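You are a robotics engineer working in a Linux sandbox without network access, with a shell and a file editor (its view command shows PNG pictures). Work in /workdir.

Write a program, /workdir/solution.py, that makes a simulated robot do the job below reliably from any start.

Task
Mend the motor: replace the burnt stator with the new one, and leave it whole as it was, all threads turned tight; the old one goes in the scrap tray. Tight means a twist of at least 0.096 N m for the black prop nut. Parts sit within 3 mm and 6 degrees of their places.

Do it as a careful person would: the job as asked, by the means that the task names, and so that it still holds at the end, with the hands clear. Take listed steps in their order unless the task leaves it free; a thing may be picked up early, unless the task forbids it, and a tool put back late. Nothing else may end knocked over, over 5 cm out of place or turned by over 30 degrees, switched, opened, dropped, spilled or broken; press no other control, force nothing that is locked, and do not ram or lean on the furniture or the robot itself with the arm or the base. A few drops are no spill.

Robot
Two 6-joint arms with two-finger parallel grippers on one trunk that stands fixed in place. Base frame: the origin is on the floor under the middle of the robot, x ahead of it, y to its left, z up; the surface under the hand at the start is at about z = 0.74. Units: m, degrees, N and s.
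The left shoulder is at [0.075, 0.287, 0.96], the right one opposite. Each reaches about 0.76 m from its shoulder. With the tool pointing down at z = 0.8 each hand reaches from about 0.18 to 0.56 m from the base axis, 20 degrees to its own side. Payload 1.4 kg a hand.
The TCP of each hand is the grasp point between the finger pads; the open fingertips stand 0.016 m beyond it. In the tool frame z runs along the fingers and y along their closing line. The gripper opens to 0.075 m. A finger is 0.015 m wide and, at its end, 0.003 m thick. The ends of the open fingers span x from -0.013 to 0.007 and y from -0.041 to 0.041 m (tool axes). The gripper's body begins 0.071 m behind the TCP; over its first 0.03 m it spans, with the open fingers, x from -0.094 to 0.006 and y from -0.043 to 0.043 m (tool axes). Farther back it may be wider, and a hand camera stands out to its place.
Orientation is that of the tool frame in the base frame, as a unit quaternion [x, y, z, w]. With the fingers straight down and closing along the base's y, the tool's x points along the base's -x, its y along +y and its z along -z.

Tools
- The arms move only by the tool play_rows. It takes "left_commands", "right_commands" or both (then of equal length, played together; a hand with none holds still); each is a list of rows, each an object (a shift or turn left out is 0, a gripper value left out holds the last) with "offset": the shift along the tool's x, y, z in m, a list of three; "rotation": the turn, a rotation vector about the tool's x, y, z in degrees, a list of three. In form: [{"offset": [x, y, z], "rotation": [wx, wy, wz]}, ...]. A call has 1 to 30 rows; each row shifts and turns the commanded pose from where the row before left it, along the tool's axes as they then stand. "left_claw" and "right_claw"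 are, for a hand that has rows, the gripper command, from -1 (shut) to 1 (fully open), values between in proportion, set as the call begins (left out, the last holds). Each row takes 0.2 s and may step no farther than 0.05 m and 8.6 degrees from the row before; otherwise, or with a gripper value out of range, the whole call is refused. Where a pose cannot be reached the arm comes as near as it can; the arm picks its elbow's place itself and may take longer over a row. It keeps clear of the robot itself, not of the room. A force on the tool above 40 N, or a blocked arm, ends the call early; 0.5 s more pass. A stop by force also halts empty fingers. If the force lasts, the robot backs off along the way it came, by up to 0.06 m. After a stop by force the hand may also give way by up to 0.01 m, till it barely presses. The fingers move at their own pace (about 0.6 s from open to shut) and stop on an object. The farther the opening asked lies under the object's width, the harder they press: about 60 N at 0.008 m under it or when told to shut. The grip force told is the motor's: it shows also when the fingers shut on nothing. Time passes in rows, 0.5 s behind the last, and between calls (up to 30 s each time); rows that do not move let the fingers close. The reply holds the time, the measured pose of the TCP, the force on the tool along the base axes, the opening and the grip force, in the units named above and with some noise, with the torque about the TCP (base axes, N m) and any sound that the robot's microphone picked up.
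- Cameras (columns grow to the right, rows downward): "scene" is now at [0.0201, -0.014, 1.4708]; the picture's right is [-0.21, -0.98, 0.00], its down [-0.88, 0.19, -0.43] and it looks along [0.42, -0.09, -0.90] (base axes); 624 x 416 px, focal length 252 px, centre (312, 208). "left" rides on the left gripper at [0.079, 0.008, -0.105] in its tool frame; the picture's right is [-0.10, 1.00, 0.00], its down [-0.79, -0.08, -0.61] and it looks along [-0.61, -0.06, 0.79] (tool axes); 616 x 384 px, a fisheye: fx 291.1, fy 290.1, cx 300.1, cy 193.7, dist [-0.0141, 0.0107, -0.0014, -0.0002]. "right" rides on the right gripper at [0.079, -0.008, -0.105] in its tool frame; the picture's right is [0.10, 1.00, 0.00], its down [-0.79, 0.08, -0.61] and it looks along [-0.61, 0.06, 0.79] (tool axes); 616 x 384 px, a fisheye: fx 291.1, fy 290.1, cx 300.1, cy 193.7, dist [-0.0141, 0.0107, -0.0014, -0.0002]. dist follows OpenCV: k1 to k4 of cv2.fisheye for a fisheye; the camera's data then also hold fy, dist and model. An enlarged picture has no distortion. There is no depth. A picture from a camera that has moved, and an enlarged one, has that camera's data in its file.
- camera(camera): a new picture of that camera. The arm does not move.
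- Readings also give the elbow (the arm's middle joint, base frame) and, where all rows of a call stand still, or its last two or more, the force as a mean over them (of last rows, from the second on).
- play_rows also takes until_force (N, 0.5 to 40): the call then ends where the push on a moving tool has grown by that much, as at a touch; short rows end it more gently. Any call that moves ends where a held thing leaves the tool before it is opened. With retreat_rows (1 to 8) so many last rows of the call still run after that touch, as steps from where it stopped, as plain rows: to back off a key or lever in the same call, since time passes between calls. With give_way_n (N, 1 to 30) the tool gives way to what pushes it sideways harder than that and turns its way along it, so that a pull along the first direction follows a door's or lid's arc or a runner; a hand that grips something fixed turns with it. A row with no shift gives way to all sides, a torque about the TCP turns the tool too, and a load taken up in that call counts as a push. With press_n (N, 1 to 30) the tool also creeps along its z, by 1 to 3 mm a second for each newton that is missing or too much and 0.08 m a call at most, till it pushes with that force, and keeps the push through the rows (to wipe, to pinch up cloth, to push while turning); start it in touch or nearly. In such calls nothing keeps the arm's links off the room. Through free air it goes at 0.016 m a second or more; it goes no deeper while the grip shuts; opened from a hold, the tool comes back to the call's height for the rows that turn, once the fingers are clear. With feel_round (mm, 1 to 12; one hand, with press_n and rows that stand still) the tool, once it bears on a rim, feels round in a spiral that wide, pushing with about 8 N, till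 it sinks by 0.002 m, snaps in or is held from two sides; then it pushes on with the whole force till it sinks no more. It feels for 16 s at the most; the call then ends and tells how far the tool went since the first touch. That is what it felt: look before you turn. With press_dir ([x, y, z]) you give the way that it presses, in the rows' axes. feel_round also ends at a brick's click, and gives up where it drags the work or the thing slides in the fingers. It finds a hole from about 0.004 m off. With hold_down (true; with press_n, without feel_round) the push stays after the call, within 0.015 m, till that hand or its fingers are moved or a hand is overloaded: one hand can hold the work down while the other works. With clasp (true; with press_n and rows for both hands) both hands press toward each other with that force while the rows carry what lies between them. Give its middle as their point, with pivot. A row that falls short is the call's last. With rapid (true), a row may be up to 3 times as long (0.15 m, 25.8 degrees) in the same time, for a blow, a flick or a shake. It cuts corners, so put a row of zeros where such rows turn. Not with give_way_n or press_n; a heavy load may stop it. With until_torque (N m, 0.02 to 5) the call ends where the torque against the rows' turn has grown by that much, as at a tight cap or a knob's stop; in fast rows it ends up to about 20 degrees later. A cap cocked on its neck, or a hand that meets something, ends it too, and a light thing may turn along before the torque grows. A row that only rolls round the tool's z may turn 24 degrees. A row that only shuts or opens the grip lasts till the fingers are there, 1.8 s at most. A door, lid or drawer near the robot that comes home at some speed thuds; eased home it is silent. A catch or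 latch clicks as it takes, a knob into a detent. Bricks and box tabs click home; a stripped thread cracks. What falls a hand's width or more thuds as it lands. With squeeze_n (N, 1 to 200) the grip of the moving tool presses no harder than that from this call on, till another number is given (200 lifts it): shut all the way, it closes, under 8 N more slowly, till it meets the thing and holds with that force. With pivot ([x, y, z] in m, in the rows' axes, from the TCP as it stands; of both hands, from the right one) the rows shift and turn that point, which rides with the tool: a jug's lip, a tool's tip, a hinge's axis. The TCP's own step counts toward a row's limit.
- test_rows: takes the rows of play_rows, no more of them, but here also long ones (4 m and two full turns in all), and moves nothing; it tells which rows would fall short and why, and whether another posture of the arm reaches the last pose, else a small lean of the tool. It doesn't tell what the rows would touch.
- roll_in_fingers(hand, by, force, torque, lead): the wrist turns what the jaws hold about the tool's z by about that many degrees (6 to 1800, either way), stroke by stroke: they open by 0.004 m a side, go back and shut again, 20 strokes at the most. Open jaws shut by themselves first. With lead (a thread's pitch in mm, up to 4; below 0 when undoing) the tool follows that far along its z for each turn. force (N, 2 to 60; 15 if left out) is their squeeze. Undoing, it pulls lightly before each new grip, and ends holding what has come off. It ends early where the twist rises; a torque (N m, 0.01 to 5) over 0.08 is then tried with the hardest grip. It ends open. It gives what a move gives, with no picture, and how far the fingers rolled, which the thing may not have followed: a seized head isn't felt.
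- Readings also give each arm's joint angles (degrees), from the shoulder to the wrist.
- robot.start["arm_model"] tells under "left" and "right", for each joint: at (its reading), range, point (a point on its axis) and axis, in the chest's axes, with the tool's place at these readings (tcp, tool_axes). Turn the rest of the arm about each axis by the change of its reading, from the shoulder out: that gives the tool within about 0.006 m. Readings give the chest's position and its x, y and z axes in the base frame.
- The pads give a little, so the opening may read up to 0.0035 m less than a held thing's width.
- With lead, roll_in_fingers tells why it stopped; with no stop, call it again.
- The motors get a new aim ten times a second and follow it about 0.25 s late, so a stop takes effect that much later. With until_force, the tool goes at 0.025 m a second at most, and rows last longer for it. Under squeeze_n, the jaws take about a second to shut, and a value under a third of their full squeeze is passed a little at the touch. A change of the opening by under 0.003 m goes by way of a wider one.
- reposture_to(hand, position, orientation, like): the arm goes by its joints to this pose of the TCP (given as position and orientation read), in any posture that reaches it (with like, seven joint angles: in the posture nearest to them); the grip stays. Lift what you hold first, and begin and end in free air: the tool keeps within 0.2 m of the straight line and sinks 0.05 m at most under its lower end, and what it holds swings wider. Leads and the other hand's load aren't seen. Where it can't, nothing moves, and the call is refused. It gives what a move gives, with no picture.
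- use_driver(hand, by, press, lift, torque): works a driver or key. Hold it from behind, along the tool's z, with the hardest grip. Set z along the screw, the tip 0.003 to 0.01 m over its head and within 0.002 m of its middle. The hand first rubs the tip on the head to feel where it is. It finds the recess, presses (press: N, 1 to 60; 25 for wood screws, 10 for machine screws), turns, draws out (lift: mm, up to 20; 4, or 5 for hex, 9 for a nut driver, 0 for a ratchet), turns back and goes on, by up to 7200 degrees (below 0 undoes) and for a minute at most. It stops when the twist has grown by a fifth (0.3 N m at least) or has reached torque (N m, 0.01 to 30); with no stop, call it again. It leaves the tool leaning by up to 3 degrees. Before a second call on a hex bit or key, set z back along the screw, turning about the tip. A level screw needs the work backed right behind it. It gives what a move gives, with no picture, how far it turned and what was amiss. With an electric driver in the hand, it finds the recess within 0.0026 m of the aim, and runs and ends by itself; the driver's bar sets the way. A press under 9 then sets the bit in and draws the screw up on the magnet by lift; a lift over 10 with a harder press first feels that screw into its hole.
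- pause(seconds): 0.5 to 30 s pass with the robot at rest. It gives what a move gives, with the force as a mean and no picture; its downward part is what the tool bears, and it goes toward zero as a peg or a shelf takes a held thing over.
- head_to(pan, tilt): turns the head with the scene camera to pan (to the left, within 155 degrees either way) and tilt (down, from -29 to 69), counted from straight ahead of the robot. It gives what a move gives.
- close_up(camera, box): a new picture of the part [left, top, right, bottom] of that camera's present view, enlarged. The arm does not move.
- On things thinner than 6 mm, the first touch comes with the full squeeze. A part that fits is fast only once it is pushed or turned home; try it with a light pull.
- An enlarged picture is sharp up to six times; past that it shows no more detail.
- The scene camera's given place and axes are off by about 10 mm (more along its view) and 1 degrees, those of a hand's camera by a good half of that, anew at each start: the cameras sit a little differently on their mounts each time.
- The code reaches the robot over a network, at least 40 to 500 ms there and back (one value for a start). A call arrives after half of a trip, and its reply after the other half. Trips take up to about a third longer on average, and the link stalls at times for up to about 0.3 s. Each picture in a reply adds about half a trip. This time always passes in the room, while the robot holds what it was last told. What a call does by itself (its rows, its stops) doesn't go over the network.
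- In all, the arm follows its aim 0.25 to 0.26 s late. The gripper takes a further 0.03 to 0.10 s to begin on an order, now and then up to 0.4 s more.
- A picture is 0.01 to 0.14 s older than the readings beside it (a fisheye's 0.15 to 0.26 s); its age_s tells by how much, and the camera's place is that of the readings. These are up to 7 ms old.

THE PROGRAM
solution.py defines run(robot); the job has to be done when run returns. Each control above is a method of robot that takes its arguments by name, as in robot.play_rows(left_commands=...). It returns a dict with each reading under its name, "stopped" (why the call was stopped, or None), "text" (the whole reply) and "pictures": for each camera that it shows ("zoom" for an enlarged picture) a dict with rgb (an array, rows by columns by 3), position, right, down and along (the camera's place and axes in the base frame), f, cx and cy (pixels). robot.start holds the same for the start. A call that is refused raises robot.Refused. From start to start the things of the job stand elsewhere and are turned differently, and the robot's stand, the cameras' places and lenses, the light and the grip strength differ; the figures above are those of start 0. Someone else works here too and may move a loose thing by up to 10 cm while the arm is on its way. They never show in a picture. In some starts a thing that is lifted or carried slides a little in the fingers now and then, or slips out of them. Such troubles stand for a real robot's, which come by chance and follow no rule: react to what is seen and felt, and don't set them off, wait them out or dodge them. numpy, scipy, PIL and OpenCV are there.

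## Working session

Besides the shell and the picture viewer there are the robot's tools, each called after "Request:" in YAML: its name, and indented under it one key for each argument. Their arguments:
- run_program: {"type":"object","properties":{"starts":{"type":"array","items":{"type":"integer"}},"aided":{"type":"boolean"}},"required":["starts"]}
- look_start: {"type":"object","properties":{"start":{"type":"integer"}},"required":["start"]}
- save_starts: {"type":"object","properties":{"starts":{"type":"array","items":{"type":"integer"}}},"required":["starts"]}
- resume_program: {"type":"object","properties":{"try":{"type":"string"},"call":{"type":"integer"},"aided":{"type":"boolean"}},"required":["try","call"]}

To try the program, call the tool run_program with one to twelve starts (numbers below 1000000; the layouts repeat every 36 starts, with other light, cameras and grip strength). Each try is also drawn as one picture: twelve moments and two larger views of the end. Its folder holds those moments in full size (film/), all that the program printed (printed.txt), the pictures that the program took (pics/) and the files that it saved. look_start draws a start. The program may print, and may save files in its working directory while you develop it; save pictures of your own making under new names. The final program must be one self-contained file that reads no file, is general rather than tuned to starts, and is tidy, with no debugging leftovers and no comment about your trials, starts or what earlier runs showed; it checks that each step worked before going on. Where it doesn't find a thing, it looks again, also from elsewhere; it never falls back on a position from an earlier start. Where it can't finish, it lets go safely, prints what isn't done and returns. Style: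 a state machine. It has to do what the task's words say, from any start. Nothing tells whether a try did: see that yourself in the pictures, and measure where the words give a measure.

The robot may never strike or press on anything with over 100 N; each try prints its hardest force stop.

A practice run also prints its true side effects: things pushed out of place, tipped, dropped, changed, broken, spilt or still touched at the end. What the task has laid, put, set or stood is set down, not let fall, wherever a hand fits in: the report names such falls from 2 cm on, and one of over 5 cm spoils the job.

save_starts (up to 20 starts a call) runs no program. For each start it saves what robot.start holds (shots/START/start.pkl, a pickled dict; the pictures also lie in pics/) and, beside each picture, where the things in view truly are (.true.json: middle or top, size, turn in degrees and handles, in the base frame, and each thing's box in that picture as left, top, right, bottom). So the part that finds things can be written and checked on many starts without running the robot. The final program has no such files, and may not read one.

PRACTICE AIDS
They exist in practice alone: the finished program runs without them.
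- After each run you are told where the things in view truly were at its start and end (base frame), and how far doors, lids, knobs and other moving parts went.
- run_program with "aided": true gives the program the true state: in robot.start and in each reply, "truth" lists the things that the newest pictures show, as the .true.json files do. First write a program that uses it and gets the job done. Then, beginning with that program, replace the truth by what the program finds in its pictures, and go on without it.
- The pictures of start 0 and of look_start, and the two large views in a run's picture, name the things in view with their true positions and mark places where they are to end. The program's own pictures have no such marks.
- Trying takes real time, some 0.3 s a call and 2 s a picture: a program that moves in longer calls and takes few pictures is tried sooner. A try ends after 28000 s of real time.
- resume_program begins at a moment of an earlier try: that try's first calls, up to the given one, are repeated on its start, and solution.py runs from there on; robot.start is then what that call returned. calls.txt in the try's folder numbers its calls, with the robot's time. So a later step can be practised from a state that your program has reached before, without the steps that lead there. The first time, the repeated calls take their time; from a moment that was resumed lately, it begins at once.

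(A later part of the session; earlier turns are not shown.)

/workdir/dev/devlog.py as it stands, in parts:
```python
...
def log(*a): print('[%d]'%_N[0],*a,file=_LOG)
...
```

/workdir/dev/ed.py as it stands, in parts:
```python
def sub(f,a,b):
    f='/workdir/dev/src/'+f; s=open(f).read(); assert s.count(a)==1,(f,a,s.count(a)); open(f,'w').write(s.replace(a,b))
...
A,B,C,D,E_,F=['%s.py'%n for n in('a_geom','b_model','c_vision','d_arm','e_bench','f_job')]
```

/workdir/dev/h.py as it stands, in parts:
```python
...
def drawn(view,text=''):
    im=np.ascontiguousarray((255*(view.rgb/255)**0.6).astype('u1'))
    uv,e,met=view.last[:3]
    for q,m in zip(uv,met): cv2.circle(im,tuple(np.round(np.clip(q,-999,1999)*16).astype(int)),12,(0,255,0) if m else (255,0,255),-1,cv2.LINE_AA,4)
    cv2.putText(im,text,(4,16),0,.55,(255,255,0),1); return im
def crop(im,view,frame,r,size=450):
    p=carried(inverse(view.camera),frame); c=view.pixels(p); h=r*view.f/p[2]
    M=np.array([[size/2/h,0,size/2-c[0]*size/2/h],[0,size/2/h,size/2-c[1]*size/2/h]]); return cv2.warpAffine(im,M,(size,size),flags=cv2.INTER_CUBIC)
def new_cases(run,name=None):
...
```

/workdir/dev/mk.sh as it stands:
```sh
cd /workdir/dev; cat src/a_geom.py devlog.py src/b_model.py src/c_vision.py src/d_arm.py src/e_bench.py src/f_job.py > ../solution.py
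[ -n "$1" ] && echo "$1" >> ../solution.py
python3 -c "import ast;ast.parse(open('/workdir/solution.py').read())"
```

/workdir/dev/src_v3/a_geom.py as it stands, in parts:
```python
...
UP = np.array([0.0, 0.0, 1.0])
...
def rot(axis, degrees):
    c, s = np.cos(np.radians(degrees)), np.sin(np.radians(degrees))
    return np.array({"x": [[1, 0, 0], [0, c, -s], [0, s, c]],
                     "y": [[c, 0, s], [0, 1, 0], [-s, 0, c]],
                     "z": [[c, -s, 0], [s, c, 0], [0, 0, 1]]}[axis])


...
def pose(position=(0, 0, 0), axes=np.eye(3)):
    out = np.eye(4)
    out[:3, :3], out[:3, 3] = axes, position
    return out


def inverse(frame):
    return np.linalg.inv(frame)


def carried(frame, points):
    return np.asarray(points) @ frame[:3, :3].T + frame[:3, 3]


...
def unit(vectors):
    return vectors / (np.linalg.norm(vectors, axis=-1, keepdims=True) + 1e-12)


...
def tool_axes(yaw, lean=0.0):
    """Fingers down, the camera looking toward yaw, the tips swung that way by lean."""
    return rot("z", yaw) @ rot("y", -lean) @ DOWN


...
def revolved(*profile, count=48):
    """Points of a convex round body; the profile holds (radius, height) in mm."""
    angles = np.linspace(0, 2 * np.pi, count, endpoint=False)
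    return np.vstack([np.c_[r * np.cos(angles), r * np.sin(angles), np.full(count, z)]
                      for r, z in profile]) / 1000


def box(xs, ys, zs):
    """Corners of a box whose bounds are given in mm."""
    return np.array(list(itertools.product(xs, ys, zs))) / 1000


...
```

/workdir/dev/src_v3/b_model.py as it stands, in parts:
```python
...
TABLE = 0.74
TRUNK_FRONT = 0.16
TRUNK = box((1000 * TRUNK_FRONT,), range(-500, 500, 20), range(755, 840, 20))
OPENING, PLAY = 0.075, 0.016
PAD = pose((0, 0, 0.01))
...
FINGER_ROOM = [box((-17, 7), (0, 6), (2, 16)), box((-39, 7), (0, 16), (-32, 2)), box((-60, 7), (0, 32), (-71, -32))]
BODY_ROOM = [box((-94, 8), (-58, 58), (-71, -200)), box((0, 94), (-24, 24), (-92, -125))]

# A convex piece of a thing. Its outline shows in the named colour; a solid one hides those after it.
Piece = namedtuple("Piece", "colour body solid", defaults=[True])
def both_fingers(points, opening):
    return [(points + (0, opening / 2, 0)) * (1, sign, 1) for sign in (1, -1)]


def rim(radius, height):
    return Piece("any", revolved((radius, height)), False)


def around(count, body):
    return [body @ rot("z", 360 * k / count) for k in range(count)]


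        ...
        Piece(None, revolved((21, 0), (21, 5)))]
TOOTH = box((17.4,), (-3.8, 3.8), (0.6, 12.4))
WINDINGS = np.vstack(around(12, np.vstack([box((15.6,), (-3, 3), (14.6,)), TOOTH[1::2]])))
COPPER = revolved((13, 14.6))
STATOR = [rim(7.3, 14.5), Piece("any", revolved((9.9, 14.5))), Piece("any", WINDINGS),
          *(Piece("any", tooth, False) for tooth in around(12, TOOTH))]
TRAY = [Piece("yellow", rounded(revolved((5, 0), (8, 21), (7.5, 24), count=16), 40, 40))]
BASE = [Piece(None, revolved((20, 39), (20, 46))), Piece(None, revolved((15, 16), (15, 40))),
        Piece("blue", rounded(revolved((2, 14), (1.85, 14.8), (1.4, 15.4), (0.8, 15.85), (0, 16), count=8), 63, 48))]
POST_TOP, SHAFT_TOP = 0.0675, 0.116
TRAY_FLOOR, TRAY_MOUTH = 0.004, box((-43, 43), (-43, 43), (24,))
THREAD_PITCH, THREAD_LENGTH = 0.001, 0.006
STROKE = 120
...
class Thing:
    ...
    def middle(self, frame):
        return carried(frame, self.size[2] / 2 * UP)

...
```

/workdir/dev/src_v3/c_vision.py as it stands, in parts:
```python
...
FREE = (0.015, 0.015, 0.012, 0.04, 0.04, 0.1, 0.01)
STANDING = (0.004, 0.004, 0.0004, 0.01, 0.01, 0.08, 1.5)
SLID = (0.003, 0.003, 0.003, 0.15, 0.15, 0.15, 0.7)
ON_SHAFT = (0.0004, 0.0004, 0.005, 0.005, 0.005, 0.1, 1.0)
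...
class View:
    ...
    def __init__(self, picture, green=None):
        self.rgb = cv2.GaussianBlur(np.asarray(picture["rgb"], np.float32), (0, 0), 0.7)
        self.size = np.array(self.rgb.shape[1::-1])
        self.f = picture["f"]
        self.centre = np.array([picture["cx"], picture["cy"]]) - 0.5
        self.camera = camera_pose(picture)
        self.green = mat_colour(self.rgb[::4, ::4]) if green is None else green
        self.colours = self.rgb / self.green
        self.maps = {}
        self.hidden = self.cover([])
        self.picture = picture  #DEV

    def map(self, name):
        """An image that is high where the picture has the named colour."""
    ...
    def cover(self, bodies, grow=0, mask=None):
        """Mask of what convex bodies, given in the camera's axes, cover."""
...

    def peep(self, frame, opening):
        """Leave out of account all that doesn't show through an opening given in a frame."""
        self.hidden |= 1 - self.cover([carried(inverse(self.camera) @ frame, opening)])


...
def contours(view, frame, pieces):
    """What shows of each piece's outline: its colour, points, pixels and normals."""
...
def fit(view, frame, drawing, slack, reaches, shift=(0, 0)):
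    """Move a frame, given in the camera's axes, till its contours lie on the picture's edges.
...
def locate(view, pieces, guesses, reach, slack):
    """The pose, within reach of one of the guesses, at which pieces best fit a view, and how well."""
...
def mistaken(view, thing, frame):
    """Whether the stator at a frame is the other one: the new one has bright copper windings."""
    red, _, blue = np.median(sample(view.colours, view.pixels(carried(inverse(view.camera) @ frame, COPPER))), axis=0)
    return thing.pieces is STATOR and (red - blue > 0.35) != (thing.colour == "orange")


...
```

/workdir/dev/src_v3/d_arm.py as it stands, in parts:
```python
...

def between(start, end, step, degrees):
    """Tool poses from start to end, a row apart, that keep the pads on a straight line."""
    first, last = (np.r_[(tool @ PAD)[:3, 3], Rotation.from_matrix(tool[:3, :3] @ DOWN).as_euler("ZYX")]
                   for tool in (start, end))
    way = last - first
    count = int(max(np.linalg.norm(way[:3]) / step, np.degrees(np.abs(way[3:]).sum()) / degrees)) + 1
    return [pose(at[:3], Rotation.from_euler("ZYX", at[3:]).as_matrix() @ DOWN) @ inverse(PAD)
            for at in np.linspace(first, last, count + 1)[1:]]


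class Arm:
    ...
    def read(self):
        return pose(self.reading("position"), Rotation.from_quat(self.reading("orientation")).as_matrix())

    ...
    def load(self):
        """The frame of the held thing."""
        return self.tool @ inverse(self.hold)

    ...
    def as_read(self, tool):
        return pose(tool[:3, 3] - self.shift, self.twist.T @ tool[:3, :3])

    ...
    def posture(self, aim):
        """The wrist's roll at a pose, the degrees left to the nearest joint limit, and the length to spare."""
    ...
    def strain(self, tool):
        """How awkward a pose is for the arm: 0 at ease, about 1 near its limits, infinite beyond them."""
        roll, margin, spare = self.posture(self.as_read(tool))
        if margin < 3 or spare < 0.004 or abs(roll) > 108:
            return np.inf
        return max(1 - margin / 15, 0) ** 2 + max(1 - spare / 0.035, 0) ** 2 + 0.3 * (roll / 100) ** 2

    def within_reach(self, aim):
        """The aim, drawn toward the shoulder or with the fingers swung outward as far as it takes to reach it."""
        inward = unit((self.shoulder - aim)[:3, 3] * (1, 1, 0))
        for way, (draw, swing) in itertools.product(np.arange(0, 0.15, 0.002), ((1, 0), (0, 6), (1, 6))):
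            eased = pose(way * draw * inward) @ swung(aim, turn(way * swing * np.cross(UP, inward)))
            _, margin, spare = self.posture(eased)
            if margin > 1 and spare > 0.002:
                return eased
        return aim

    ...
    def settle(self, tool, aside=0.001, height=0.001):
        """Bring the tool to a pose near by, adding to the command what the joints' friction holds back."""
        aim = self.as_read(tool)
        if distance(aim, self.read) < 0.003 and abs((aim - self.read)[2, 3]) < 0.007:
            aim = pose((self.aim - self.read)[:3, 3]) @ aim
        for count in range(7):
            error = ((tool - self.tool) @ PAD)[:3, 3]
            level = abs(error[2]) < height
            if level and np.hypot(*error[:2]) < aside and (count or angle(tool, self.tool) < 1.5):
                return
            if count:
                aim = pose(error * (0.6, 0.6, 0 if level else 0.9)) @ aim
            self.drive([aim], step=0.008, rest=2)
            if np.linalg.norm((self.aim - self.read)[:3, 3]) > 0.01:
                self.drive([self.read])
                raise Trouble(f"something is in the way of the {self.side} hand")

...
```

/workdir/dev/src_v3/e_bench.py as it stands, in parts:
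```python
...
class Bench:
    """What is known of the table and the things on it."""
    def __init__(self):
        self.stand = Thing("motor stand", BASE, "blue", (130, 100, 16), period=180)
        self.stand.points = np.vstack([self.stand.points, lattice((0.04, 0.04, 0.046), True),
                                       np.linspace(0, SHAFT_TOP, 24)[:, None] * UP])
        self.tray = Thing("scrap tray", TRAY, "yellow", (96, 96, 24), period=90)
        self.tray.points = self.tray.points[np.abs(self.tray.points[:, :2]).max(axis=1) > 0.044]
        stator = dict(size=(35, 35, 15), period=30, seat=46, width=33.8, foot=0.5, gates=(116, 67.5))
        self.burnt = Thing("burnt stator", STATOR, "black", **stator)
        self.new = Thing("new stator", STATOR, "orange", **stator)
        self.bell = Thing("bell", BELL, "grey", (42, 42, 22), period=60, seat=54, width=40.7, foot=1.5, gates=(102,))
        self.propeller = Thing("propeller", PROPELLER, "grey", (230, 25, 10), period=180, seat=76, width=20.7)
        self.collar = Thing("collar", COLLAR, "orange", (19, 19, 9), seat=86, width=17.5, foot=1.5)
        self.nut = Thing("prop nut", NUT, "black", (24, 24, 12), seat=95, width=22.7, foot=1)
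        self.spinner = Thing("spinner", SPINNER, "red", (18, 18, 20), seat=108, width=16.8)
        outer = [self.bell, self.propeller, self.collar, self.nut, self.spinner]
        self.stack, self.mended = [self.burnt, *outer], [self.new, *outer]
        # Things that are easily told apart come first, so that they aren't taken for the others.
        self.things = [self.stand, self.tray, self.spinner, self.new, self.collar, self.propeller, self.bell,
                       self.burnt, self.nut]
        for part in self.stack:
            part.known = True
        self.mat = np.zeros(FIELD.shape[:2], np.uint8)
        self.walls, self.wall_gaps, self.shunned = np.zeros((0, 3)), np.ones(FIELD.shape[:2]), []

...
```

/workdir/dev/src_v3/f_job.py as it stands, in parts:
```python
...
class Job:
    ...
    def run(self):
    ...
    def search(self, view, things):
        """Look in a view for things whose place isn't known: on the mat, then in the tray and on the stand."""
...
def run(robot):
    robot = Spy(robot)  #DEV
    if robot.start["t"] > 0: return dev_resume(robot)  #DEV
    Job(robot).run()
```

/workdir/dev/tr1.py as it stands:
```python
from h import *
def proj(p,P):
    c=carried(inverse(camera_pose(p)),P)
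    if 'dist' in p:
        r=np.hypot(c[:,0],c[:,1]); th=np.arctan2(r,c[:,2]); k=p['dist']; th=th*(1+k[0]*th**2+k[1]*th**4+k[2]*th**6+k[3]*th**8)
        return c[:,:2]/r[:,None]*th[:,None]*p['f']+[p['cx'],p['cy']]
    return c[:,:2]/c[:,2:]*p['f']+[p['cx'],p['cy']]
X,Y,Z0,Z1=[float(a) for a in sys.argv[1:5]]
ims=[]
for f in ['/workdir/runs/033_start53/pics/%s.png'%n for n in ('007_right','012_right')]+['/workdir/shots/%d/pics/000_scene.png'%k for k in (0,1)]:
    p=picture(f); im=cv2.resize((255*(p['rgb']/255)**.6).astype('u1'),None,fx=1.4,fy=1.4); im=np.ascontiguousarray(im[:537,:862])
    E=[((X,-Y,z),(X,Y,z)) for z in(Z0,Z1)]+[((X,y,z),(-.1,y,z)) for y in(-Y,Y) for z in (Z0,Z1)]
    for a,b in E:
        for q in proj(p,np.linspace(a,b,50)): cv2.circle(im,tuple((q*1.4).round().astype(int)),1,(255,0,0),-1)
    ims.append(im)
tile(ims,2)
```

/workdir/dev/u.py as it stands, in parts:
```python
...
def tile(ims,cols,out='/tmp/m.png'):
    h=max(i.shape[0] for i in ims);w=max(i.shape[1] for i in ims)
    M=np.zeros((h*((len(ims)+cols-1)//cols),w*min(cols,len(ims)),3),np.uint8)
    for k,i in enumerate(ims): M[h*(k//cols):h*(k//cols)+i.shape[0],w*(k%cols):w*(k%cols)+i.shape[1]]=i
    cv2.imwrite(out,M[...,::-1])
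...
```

View /tmp/m.png

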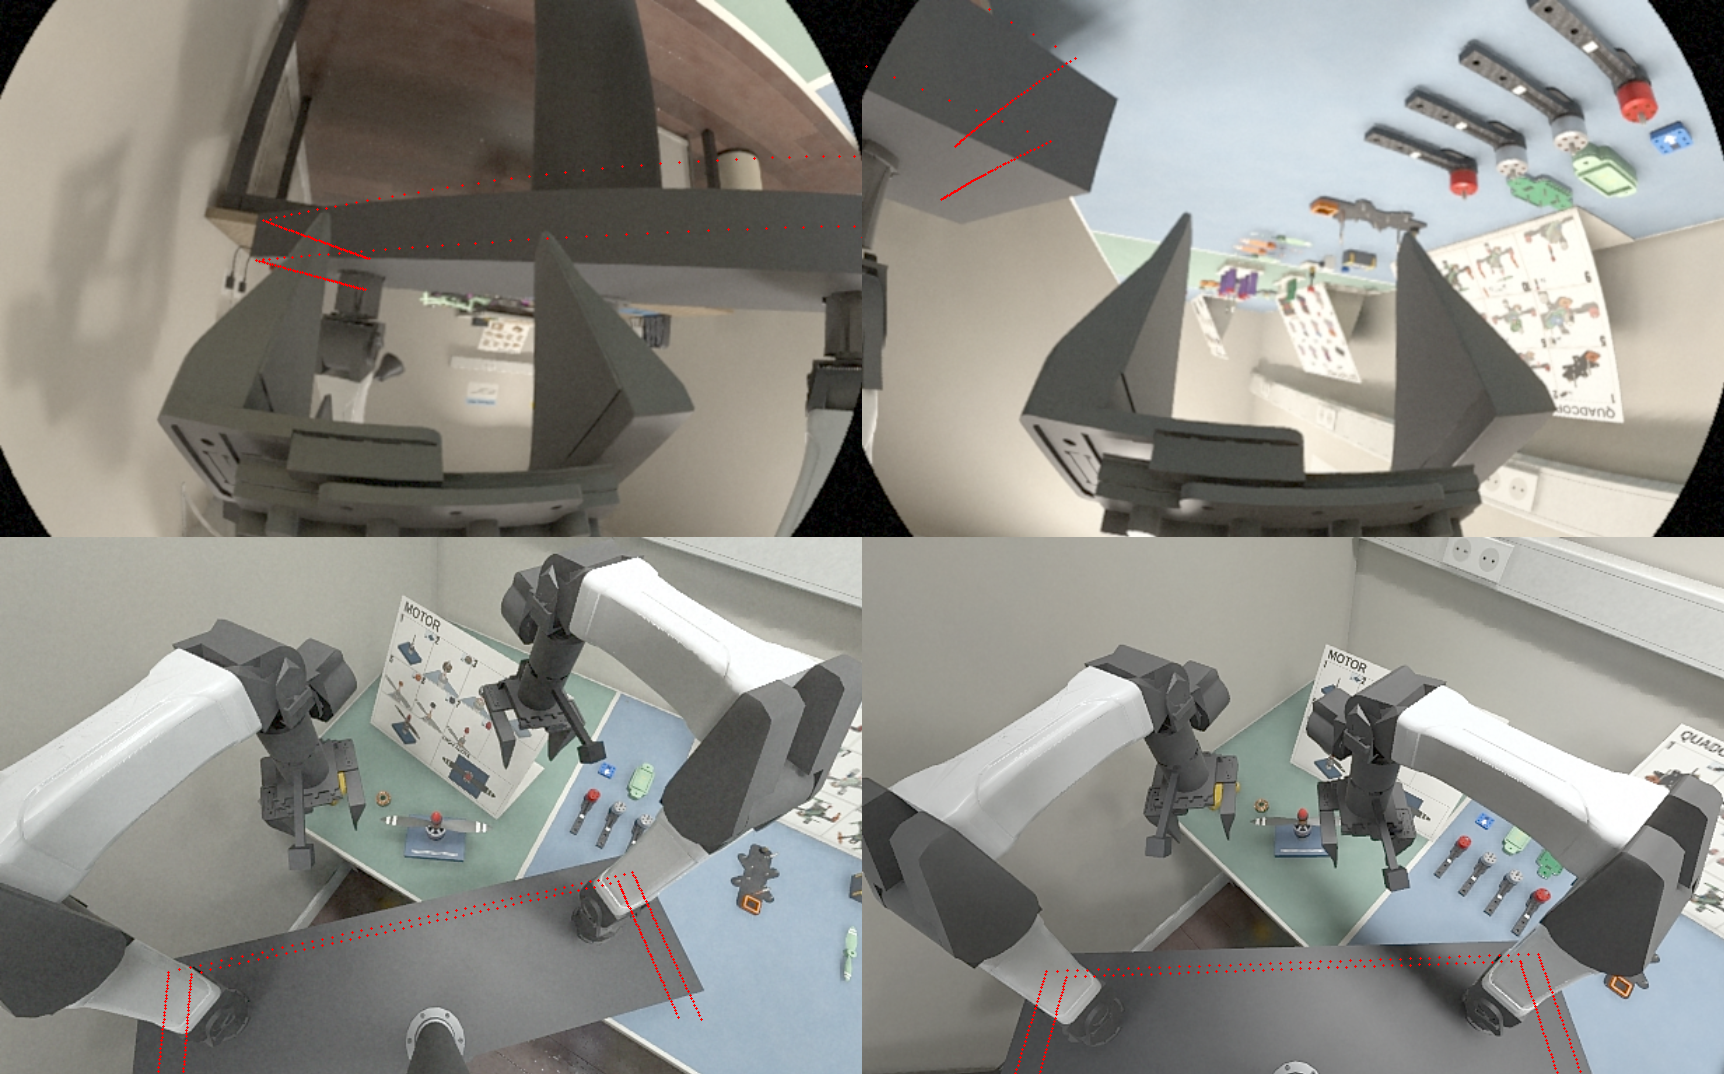

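```bash
cd /workdir/dev; ./py tr1.py 0.16 0.42 0.805 0.865; cat > tr2.py <<'E'
from h import *
from scipy.optimize import differential_evolution
D=pickle.load(open('/workdir/runs/033_start53/tr.pkl','rb'))
R=[];Z=[];L=[];K=[]
for s,y,yaw,lean,z,t in D:
    m=re.search(r'\(row (\d+): (.*?); short by ([\d.]+)',t)
    if m and 'body' in m.group(2) and (s,y) in (('right',-.15),('left',-.08)):
        R.append(tool_axes(yaw,lean));Z.append(z*1000);L.append(290-6*(int(m.group(1))-2)-3);K.append((s,yaw,lean,z))
R,Z,L=map(np.array,(R,Z,L))
def dense(b):
    b=b*1000; P=[np.linspace(p,q,14) for p,q in itertools.combinations(b,2) if (np.abs(p-q)>1e-9).sum()==1]; return np.vstack(P)
def lim(bodies,X,z0,z1):
    P=np.vstack([dense(b) for b in bodies])-[0,0,10]
    W=np.einsum('nij,pj->npi',R,P); z=W[...,2]+Z[:,None]
    return np.minimum(np.where((z>z0)&(z<z1),X-W[...,0],0).max(1),293)
def model(p):
    X,z0,z1,bx0,bx1,by,bz,cx,cy,cz0,cz1,cx0,wy,wx0,wx1=p
    return lim([box((bx0,bx1),(-by,by),(-71,bz)),box((cx0,cx),(-cy,cy),(cz0,cz1)),box((wx0,wx1),(-wy,wy),(-100,-200)),*[r for one in FINGER_ROOM for r in both_fingers(one,.075)]],X,z0,z1)
if __name__=='__main__':
    r=differential_evolution(lambda p:np.minimum(np.abs(model(p)-L),30).mean(),[(150,175),(770,830),(830,900),(-110,-80),(0,15),(30,70),(-130,-80),(80,110),(5,30),(-110,-80),(-140,-110),(0,75),(10,50),(-94,-60),(-30,10)],maxiter=40,popsize=6,seed=1,polish=False)
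    print(r.x.round(0),r.fun); e=model(r.x)-L
    for k,x,l in zip(K,e,L):
        if abs(x)>12: print(k,round(x),l,end='; ')
E
./py tr2.py
```

```text
[ 156.  796.  863.  -98.   12.   64.  -83.  104.    9. -110. -132.   69.   28.  -89.    6.] 3.542166299481496
('right', -60, 15, 0.75) -13 245; ('right', -60, 30, 0.75) -13 257; ('right', -45, 45, 0.75) -21 293; ('right', 105, 30, 0.8) 14 215; ('right', 105, 45, 0.8) 15 209; ('right', 120, -40, 0.75) 19 263; ('right', 120, 15, 0.8) 13 227; ('right', 120, 30, 0.8) 12 215; ('right', 135, 0, 0.8) -15 263; ('right', 150, 0, 0.8) -20 263; ('left', -150, 0, 0.8) -20 263; ('left', -150, 30, 0.75) -15 233; ('left', -135, 0, 0.8) -15 263; ('left', -120, 15, 0.8) 13 227; ('left', -120, 30, 0.8) 12 215; 
```

View /tmp/m.png

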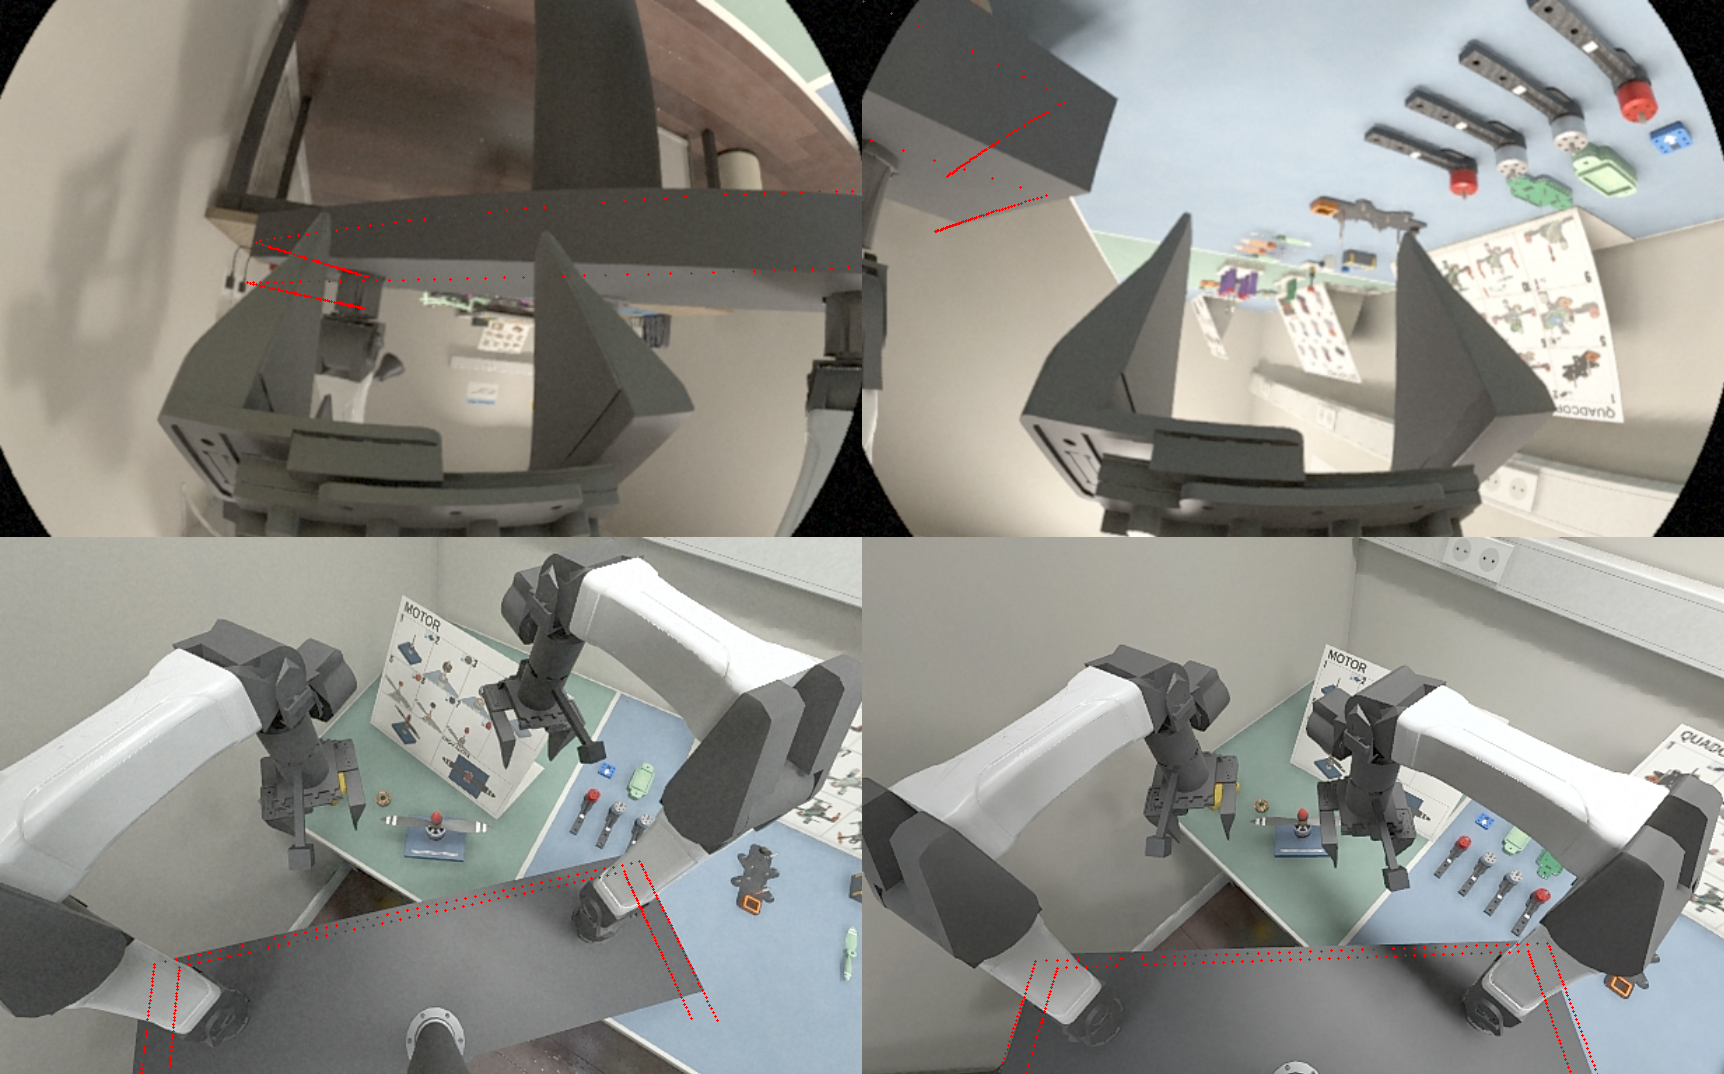

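```bash
cd /workdir/dev; cat ed.py; cat > d1.py <<'E'
from h import *
from multiprocessing import Pool
cv2.setNumThreads(1)
T={t.name:t for t in Bench().things}
def one(run):
    o=[]
    for n,nm,mk,guesses,reach,slack,frame in new_cases(run):
        if nm not in T or nm in('scrap tray','motor stand') or slack!=FREE or reach<0.02 or reach>0.025: continue
        v=mk(); t=T[nm]; dr=lambda f:contours(v,f,t.pieces)
        f0=inverse(v.camera)@frame; _,q0=fit(v,f0,dr,FREE,(2,))
        top=carried(f0,t.size[2]*UP)
        r=[fit(v,pose(k*top)@f0,dr,FREE,(3,2,2)) for k in (-.12,-.06,.06,.12)]
        f,q=max(r,key=lambda x:x[1])
        o.append((run[4:],n,nm,q0,q,(np.linalg.norm(f[:3,3])-np.linalg.norm(f0[:3,3]))*1000,[round(x[1],2) for x in r]))
    return o
if __name__=='__main__':
    R=sum(Pool(2).map(one,[os.path.basename(d) for d in sorted(glob.glob('/workdir/runs/032*'))]),[])
    print(len(R))
    for r in R:
        if r[4]>r[3]+.04 or r[3]<.78: print('%s %d %s %.2f > %.2f d%.1f'%r[:6],*r[6])
E
./py d1.py
```

```text
def sub(f,a,b):
    f='/workdir/dev/src/'+f; s=open(f).read(); assert s.count(a)==1,(f,a,s.count(a)); open(f,'w').write(s.replace(a,b))
def between(f,a,b,new):
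    f='/workdir/dev/src/'+f; s=open(f).read(); assert s.count(a)==1,(f,a,s.count(a)); i=s.index(a); j=s.index(b,i+1) if b else len(s); open(f,'w').write(s[:i]+new+s[j:])
A,B,C,D,E_,F=['%s.py'%n for n in('a_geom','b_model','c_vision','d_arm','e_bench','f_job')]
153
start20 683 burnt stator 0.69 > 0.74 d51.7 0.73 0.72 0.74 0.71
start21 284 new stator 0.08 > 0.06 d8.9 0.04 0.05 0.06 0.04
start21 288 new stator 0.64 > 0.67 d10.9 0.51 0.55 0.67 0.53
start21 296 new stator 0.64 > 0.84 d-11.2 0.44 0.84 0.52 0.57
start21 303 new stator 0.68 > 0.70 d-12.2 0.52 0.7 0.58 0.65
start21 683 burnt stator 0.84 > 0.96 d106.1 0.76 0.73 0.9 0.96
start23 296 new stator 0.77 > 0.60 d8.8 0.27 0.57 0.6 0.45
start23 690 burnt stator 0.88 > 0.97 d100.5 0.77 0.69 0.91 0.97
start24 293 new stator 0.75 > 0.75 d25.7 0.63 0.58 0.7 0.75
start24 301 new stator 0.64 > 0.93 d-9.7 0.48 0.93 0.6 0.53
start24 308 new stator 0.68 > 0.81 d-12.5 0.49 0.81 0.56 0.56
start24 315 new stator 0.70 > 0.57 d-7.9 0.28 0.57 0.53 0.45
start26 282 new stator 0.14 > 0.17 d-9.6 0.17 0.17 0.14 0.14
start26 288 new stator 0.00 > 0.00 d-21.9 0.0 0.0 0.0 0.0
start26 296 new stator 0.01 > 0.01 d11.4 0.0 0.01 0.01 0.0
start26 326 new stator 0.36 > 0.40 d-14.3 0.19 0.4 0.31 0.24
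start27 282 new stator 0.57 > 0.77 d-7.7 0.31 0.77 0.59 0.49
start27 665 burnt stator 0.91 > 0.98 d105.2 0.76 0.79 0.93 0.98
start39 736 burnt stator 0.87 > 0.92 d51.7 0.66 0.71 0.92 0.9
start40 726 burnt stator 0.70 > 0.93 d105.3 0.72 0.72 0.85 0.93
start42 460 new stator 0.08 > 0.07 d13.1 0.01 0.06 0.07 0.03
```

```bash
cd /workdir/dev; cat > d2.py <<'E'
from h import *
T={t.name:t for t in Bench().things}
ims=[]
for run,k in [('21',288),('21',303),('24',293),('24',315),('23',296),('27',282)]:
    for n,nm,mk,guesses,reach,slack,frame in new_cases('032_start'+run,'new stator'):
        if n!=k: continue
        v=mk(); t=T[nm]; f,q=locate(v,t.pieces,guesses,reach,slack)
        ims.append(crop(drawn(v),v,t.middle(f),.024,600)); cv2.putText(ims[-1],'%s %d %.2f z%.0f'%(run,k,q,f[2,3]*1000),(4,16),0,.6,(255,255,0),1)
tile(ims,3)
E
./py d2.py
```

```text
(no output)
```

View /tmp/m.png

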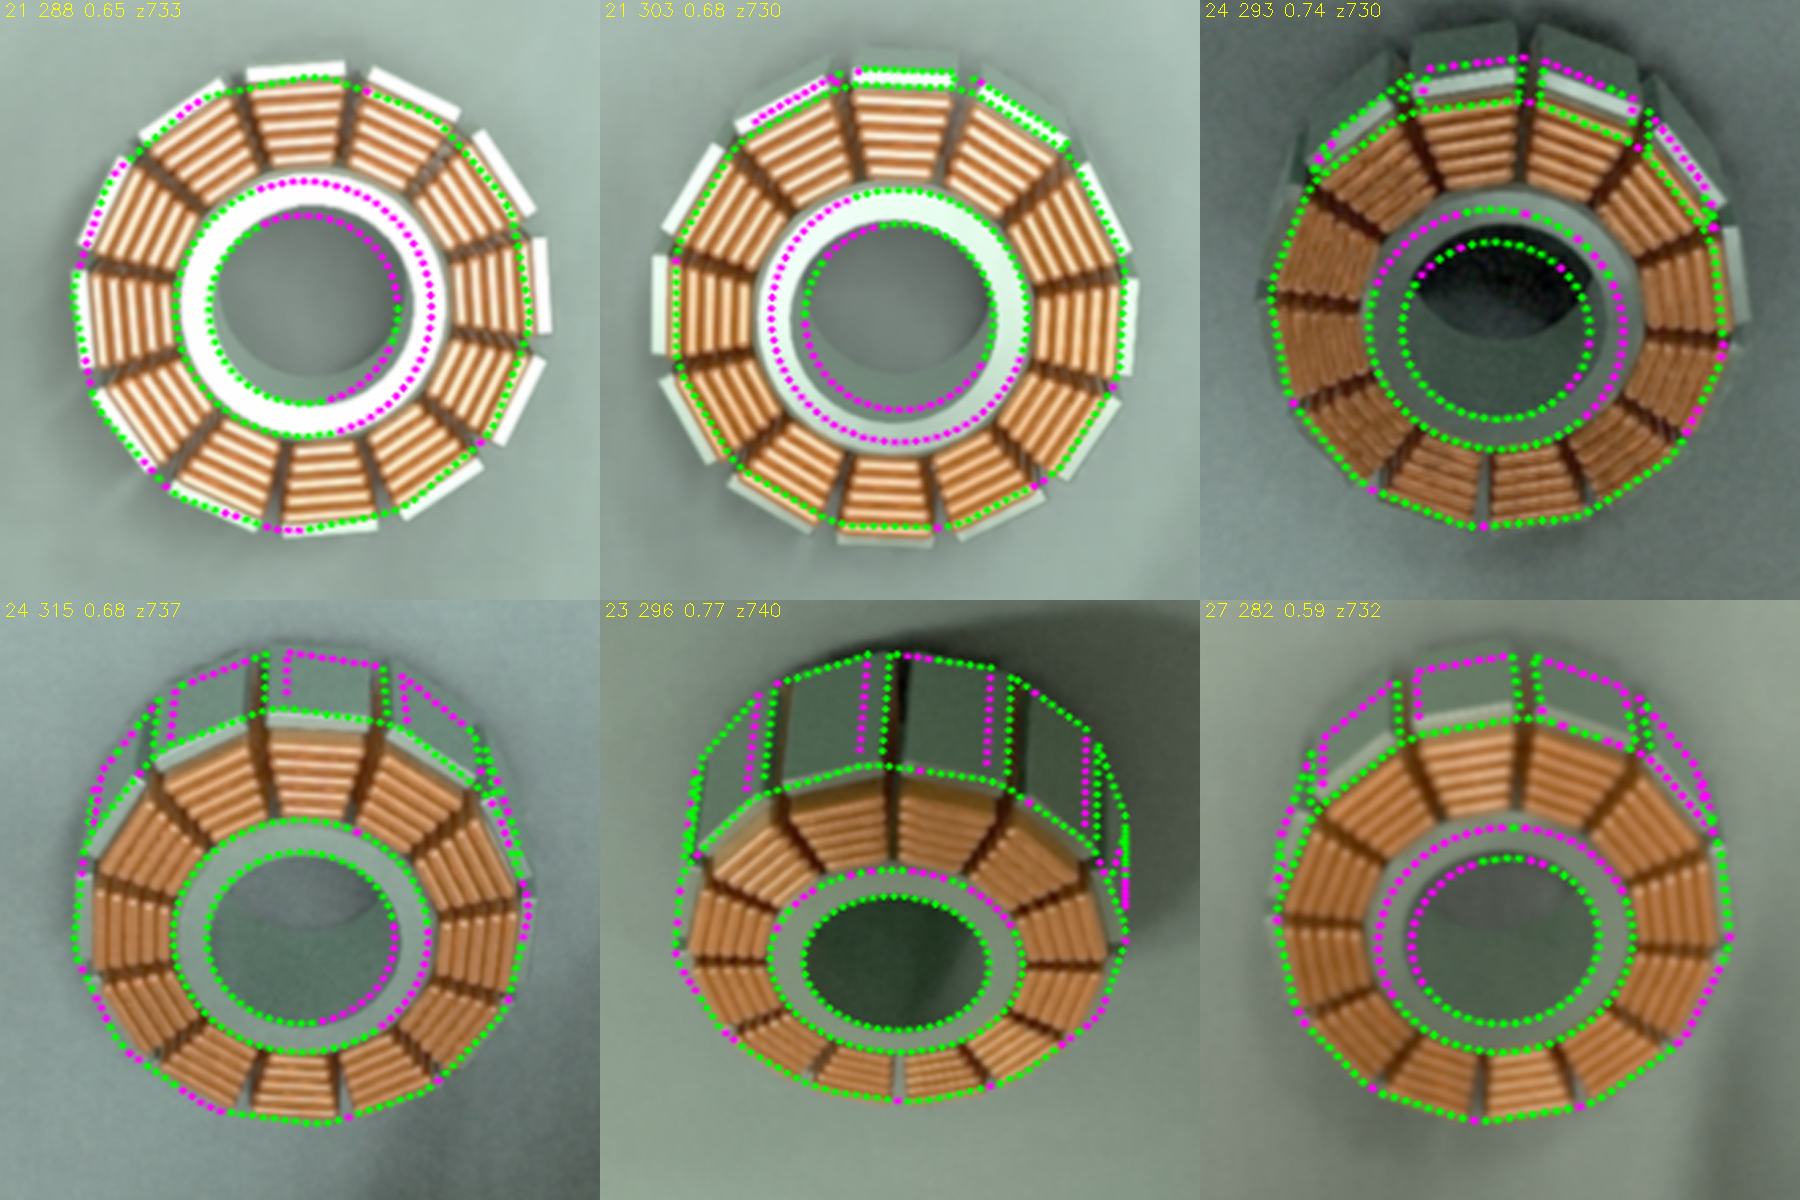

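```bash
cd /workdir/dev; cat > d3.py <<'E'
from h import *
from multiprocessing import Pool
cv2.setNumThreads(1)
def coils(r=15.8): return np.vstack(around(12,box((r,),(-3.1,3.1),(12.4,14.6))))
ring=[rim(7.3,14.5),Piece("any",revolved((9.9,14.5)))]
teeth=[Piece(None,WINDINGS),*(Piece("any",t,False) for t in around(12,TOOTH))]
SLOT=np.array([(10.3,.25,14.6),(10.3,-.25,14.6),(15.6,.9,14.6),(15.6,-.9,14.6)])/1000@rot('z',15)
slots=[Piece("any",s,False) for s in around(6,SLOT)]
V={'old':lambda c:STATOR,'any':lambda c:ring+[Piece("any",coils())]+teeth,'col':lambda c:ring+[Piece(c,coils())]+teeth,'slot':lambda c:ring+slots+[Piece(c,coils())]+teeth}
def one(run):
    o=[]; L=open('/workdir/runs/%s/log.txt'%run).read()
    fl=[(int(a),float(b)) for a,b in re.findall(r'\[(\d+)\] floor (\S+)',L)]
    for n,nm,mk,guesses,reach,slack,frame in new_cases(run):
        if 'stator' not in nm: continue
        kind={FREE:'free',STANDING:'stand',ON_SHAFT:'shaft',SLID:'slid'}[slack]; v=mk()
        if kind=='free' and not .02<reach<.025:
            if reach>.025: continue
            kind='head'
        if kind=='stand' and len(guesses)==1: kind='grip'
        z=np.nan
        if kind=='free':
            f=[b for a,b in fl if 0<a-n<14]
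            if f: z=frame[2,3]*1000+f[0]
        r=[]
        for k,m in V.items():
            f,q=locate(v,m('orange' if 'new' in nm else 'any'),guesses,reach,slack); r.append((q,f[2,3]*1000-z,np.linalg.norm((f-frame)[:2,3])*1000))
        o.append((run[4:],n,nm[:3],kind,np.array(r)))
    return o
if __name__=='__main__':
    R=sum(Pool(2).map(one,[os.path.basename(d) for d in sorted(glob.glob('/workdir/runs/032*')+glob.glob('/workdir/runs/028*'))]),[])
    R=[r for r in R if r[4][:,0].max()>.5]
    for nm in('new','bur'):
        for kind in('head','free','stand','grip','shaft','slid'):
            A=np.array([r[4] for r in R if r[2:4]==(nm,kind)])
            if len(A): print(nm,kind,len(A),'q mean',A[:,:,0].mean(0).round(2),'min',A[:,:,0].min(0).round(2),'dxy',A[:,:,2].mean(0).round(2),A[:,:,2].max(0).round(1), ('dz',np.nanmean(A[:,:,1],0).round(1),np.nanstd(A[:,:,1],0).round(1)) if kind=='free' else '')
    for r in R:
        if r[3]=='free' and (np.abs(r[4][:,1])>4).any(): print(*r[:3],r[4][:,0].round(2),r[4][:,1].round(0))
E
./py d3.py
```

```text
new head 33 q mean [0.85 0.88 0.86 0.89] min [0.38 0.48 0.39 0.54] dxy [0.   0.78 0.9  1.12] [0.  4.  5.7 6. ] 
new free 32 q mean [0.81 0.9  0.89 0.91] min [0.59 0.75 0.82 0.86] dxy [0.   1.27 1.24 1.2 ] [0.  7.5 7.6 7.5] ('dz', array([-2.7, -0.6, -0.5, -0.7]), array([5.8, 4. , 2.7, 2.8]))
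new stand 21 q mean [0.86 0.85 0.86 0.87] min [0.75 0.72 0.8  0.81] dxy [0.   0.09 0.07 0.07] [0.  0.3 0.3 0.3] 
new grip 60 q mean [0.86 0.86 0.84 0.86] min [0.7  0.62 0.51 0.67] dxy [0.   0.11 0.08 0.11] [0.  0.4 0.4 0.8] 
new shaft 18 q mean [0.89 0.94 0.94 0.95] min [0.86 0.88 0.87 0.9 ] dxy [0.   0.03 0.06 0.04] [0.  0.1 0.1 0.1] 
new slid 3 q mean [0.82 0.84 0.83 0.84] min [0.76 0.83 0.81 0.8 ] dxy [0.   0.14 0.11 0.1 ] [0.  0.2 0.2 0.1] 
bur head 19 q mean [0.85 0.82 0.82 0.82] min [0.56 0.54 0.54 0.71] dxy [0.   0.56 0.56 1.35] [ 0.   2.3  2.3 11.3] 
bur free 56 q mean [0.89 0.88 0.88 0.88] min [0.81 0.8  0.8  0.81] dxy [0.   0.21 0.21 0.2 ] [0.  0.6 0.6 0.5] ('dz', array([-0.6, -0.7, -0.7, -0.8]), array([3.5, 3.5, 3.5, 3.5]))
bur stand 18 q mean [0.85 0.82 0.82 0.81] min [0.73 0.69 0.69 0.71] dxy [0.   0.18 0.18 0.17] [0.  0.6 0.6 0.5] 
bur grip 76 q mean [0.87 0.86 0.86 0.84] min [0.6  0.5  0.5  0.49] dxy [0.   0.2  0.2  0.14] [0.  7.1 7.1 1.5] 
bur shaft 42 q mean [0.9  0.87 0.87 0.9 ] min [0.79 0.76 0.76 0.82] dxy [0.   0.05 0.05 0.04] [0.  0.4 0.4 0.1] 
bur slid 1 q mean [0.81 0.75 0.75 0.75] min [0.81 0.75 0.75 0.75] dxy [0.   0.27 0.27 0.12] [0.  0.3 0.3 0.1] 
start21 280 bur [0.93 0.94 0.94 0.92] [-15. -15. -15. -15.]
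start21 288 new [0.65 0.93 0.92 0.91] [-15. -11. -10. -10.]
start21 296 new [0.68 0.75 0.88 0.91] [-11. -12.  -1.  -1.]
start21 303 new [0.68 0.86 0.94 0.93] [-16.  -9.  -5.  -7.]
start24 289 bur [0.94 0.94 0.94 0.93] [-17. -17. -17. -17.]
start24 293 new [0.74 0.94 0.93 0.95] [-17.  -1.  -1.  -1.]
start24 301 new [0.65 0.93 0.91 0.94] [-12.  -6.  -6.  -6.]
start24 308 new [0.69 0.77 0.89 0.91] [-12.  -3.  -1.  -1.]
start24 315 new [0.68 0.94 0.9  0.92] [-5.  1. -1. -1.]
start27 282 new [0.59 0.88 0.82 0.88] [0. 8. 7. 7.]
```

```bash
cd /workdir/dev; python3 - <<'E'
from ed import *
sub(B,'''TRUNK_FRONT = 0.16
TRUNK = box((1000 * TRUNK_FRONT,), range(-500, 500, 20), range(755, 840, 20))
''','''# The top of the trunk is a slab that overhangs the table.
TRUNK = box((-100, 0, 60, 100, 140, 160), range(-420, 421, 20), range(800, 861, 20))
TRUNK_FRONT, TRUNK_SPAN = 0.164, (0.792, 0.867)
''')
sub(B,'''BODY_ROOM = [box((-94, 8), (-58, 58), (-71, -200)), box((0, 94), (-24, 24), (-92, -125))]
''','''BODY_ROOM = [box((-94, 8), (-58, 58), (-71, -200)), box((0, 98), (-20, 20), (-95, -132))]
# What is kept off the trunk: the gripper, the camera, and the camera's line of sight to the pads.
HAND = np.vstack([box((-96, 8), (-64, 64), range(-100, -50, 20)), box((-92, 6), (-30, 30), range(-220, -100, 30)),
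                  *np.linspace(box((-70, 7), (-64, 64), (-60,)), box((-20, 20), (-34, 34), (16,)), 5),
                  box((66, 101), (-14, 14), (-108, -134)), np.linspace((0.079, 0, -0.105), PAD[:3, 3], 10)])
''')
between(B,'TOOTH = ','TRAY = ','''TOOTH = box((17.4,), (-3.8, 3.8), (0.6, 12.4))
SLOT = np.vstack([box((10.3,), (-0.25, 0.25), (14.6,)), box((15.6,), (-0.9, 0.9), (14.6,))]) @ rot("z", 15)
COILS = np.vstack(around(12, box((15.8,), (-3.1, 3.1), (12.4, 14.6))))
CROWN = np.vstack(around(12, np.vstack([box((15.6,), (-3, 3), (14.6,)), TOOTH[1::2]])))
COPPER = revolved((13, 14.6))
CORE = [rim(7.3, 14.5), Piece("any", revolved((9.9, 14.5)))]
TEETH = [Piece("any", tooth, False) for tooth in around(12, TOOTH)]
BURNT_STATOR = [*CORE, Piece("any", CROWN), *TEETH]
NEW_STATOR = [*CORE, *(Piece("any", slot, False) for slot in around(6, SLOT)), Piece("orange", COILS),
              Piece(None, CROWN), *TEETH]
''')
sub(E_,'"burnt stator", STATOR','"burnt stator", BURNT_STATOR'); sub(E_,'"new stator", STATOR','"new stator", NEW_STATOR')
sub(C,'''    return thing.pieces is STATOR and (red - blue > 0.35) != (thing.colour == "orange")''','''    return thing.pieces is (BURNT_STATOR if red - blue > 0.35 else NEW_STATOR)''')
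sub(C,'''    def peep(self''','''    def hide_trunk(self):
        points = carried(inverse(self.camera), TRUNK)
        ahead = points[unit(points)[:, 2] > 0.25]
        self.cover([ahead] if len(ahead) else [], 10, self.hidden)

    def peep(self''')
sub(C,'''        self.hidden = self.cover([])
''','''        trunk = carried(inverse(self.camera), TRUNK)
        trunk = trunk[unit(trunk)[:, 2] > 0.25]
        self.hidden = self.cover([trunk] if len(trunk) else [], 10)
''')
between(C,'    def hide_trunk','    def peep(self','')
sub(D,'''def between(start''','''def trunk_gap(aim):
    """How far the hand keeps in front of the trunk."""
    x, _, z = carried(aim, HAND).T
    return x[(TRUNK_SPAN[0] < z) & (z < TRUNK_SPAN[1])].min(initial=1.0) - TRUNK_FRONT


def between(start''')
sub(D,'''        roll, margin, spare = self.posture(self.as_read(tool))
        if margin < 3 or spare < 0.004 or abs(roll) > 108:''','''        aim = self.as_read(tool)
        roll, margin, spare = self.posture(aim)
        if margin < 3 or spare < 0.004 or abs(roll) > 108 or trunk_gap(aim) < 0.003:''')
sub(D,'''        """The aim, drawn toward the shoulder or with the fingers swung outward as far as it takes to reach it."""
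''','''        """The aim, kept off the trunk, and drawn in or with the fingers swung outward till the arm reaches it."""
''')
sub(D,'''            _, margin, spare = self.posture(eased)
''','''            eased[0, 3] -= min(trunk_gap(eased), 0)
            _, margin, spare = self.posture(eased)
''')
E
sh mk.sh; cat > tr3.py <<'E'
from tr2 import *
for k,R_,z,l in zip(K,R,Z,L):
    g=trunk_gap(pose((0,0,z/1000),R_)@inverse(PAD))*1000
    if l<293 and (-g<l+1 or -g>l+22) or l==293 and -g<293: print(k[1:],round(-g),l,end='; ')
E
./py tr3.py; echo; ./py p2.py
```

```text
(-75, 0, 0.8) 221 221; (-60, -40, 0.8) 203 203; (-60, -20, 0.8) 209 209; (-60, 15, 0.75) 244 245; (-60, 30, 0.75) 256 257; (-45, 15, 0.75) 269 269; (-45, 45, 0.75) 279 293; (-30, 0, 0.75) 232 197; (-15, -20, 0.75) 190 167; (-15, -10, 0.75) 214 173; (-15, 0, 0.75) 240 185; (-15, 15, 0.8) 232 197; (0, -40, 0.75) 160 131; (0, -30, 0.75) 172 143; (0, -20, 0.75) 191 149; (0, -10, 0.75) 215 161; (0, -10, 0.8) 190 167; (0, 0, 0.75) 243 167; (0, 0, 0.8) 208 167; (0, 15, 0.8) 235 185; (0, 30, 0.8) 310 287; (15, -20, 0.75) 190 167; (15, -10, 0.75) 214 173; (15, 0, 0.75) 240 185; (15, 15, 0.8) 232 197; (30, 0, 0.75) 232 197; (60, -40, 0.8) 203 203; (60, -20, 0.8) 209 209; (75, -40, 0.75) 216 215; (75, -40, 0.8) 216 215; (75, 0, 0.75) 228 227; (75, 0, 0.8) 221 221; (90, 0, 0.8) 220 221; (105, 0, 0.8) 233 239; (105, 45, 0.75) 226 227; (120, -40, 0.75) 289 263; (120, -30, 0.75) 288 257; (120, 0, 0.8) 242 251; (135, 0, 0.8) 245 263; (150, 0, 0.8) 242 263; (-150, 0, 0.8) 242 263; (-150, 45, 0.75) 196 209; (-135, 0, 0.8) 245 263; (-135, 30, 0.8) 215 215; (-135, 45, 0.75) 209 215; (-120, 0, 0.8) 242 257; (-120, 45, 0.75) 219 227; (0, -20, 0.75) 191 149; (0, -10, 0.75) 215 161; (0, -10, 0.8) 190 167; (0, 0, 0.75) 243 167; (0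, 0, 0.8) 208 167; (0, 15, 0.8) 235 185; (15, -20, 0.75) 190 167; (15, -10, 0.75) 214 173; (15, 0, 0.75) 240 185; (15, 15, 0.8) 232 197; (30, 0, 0.75) 232 197; (45, 15, 0.75) 269 269; 
0 10s nuR1.2/0 coR1.4/5 buR3.7/5 
1 11s buR4.4/10 buL1.4/20 neL3.6/15 
2 9s prR4.3/25 neL3.1/15 prR2.5/25 
3 8s beR1.4/10 buR4.0/20 
4 8s buR3.4/10 
5 7s  
6 14s buR4.5/0 buR2.3/35 
7 7s beR1.3/15 
8 14s buR5.0/5 buL2.4/35 
9 6s  
10 6s neR5.3/-30 ['new stator']
11 7s  
12 9s neL4.9/40 
13 7s  
14 7s buR1.4/25 
15 10s buR4.2/0 buL1.4/30 
16 7s  
19 10s buR3.1/5 
20 8s  
21 9s buR4.5/10 buL1.5/30 
22 9s beR1.3/15 buR4.1/10 buL1.4/30 
23 8s beR1.2/0 neR1.5/-20 
24 9s  
25 9s nuL1.3/20 neL14.1/-30 neL6.6/-20 nuL1.3/20 ['new stator']
26 7s coR1.3/0 buR1.5/25 
27 7s  
28 10s buR3.1/5 
33 14s buR5.9/10 buL2.7/40 neR5.5/43 
```

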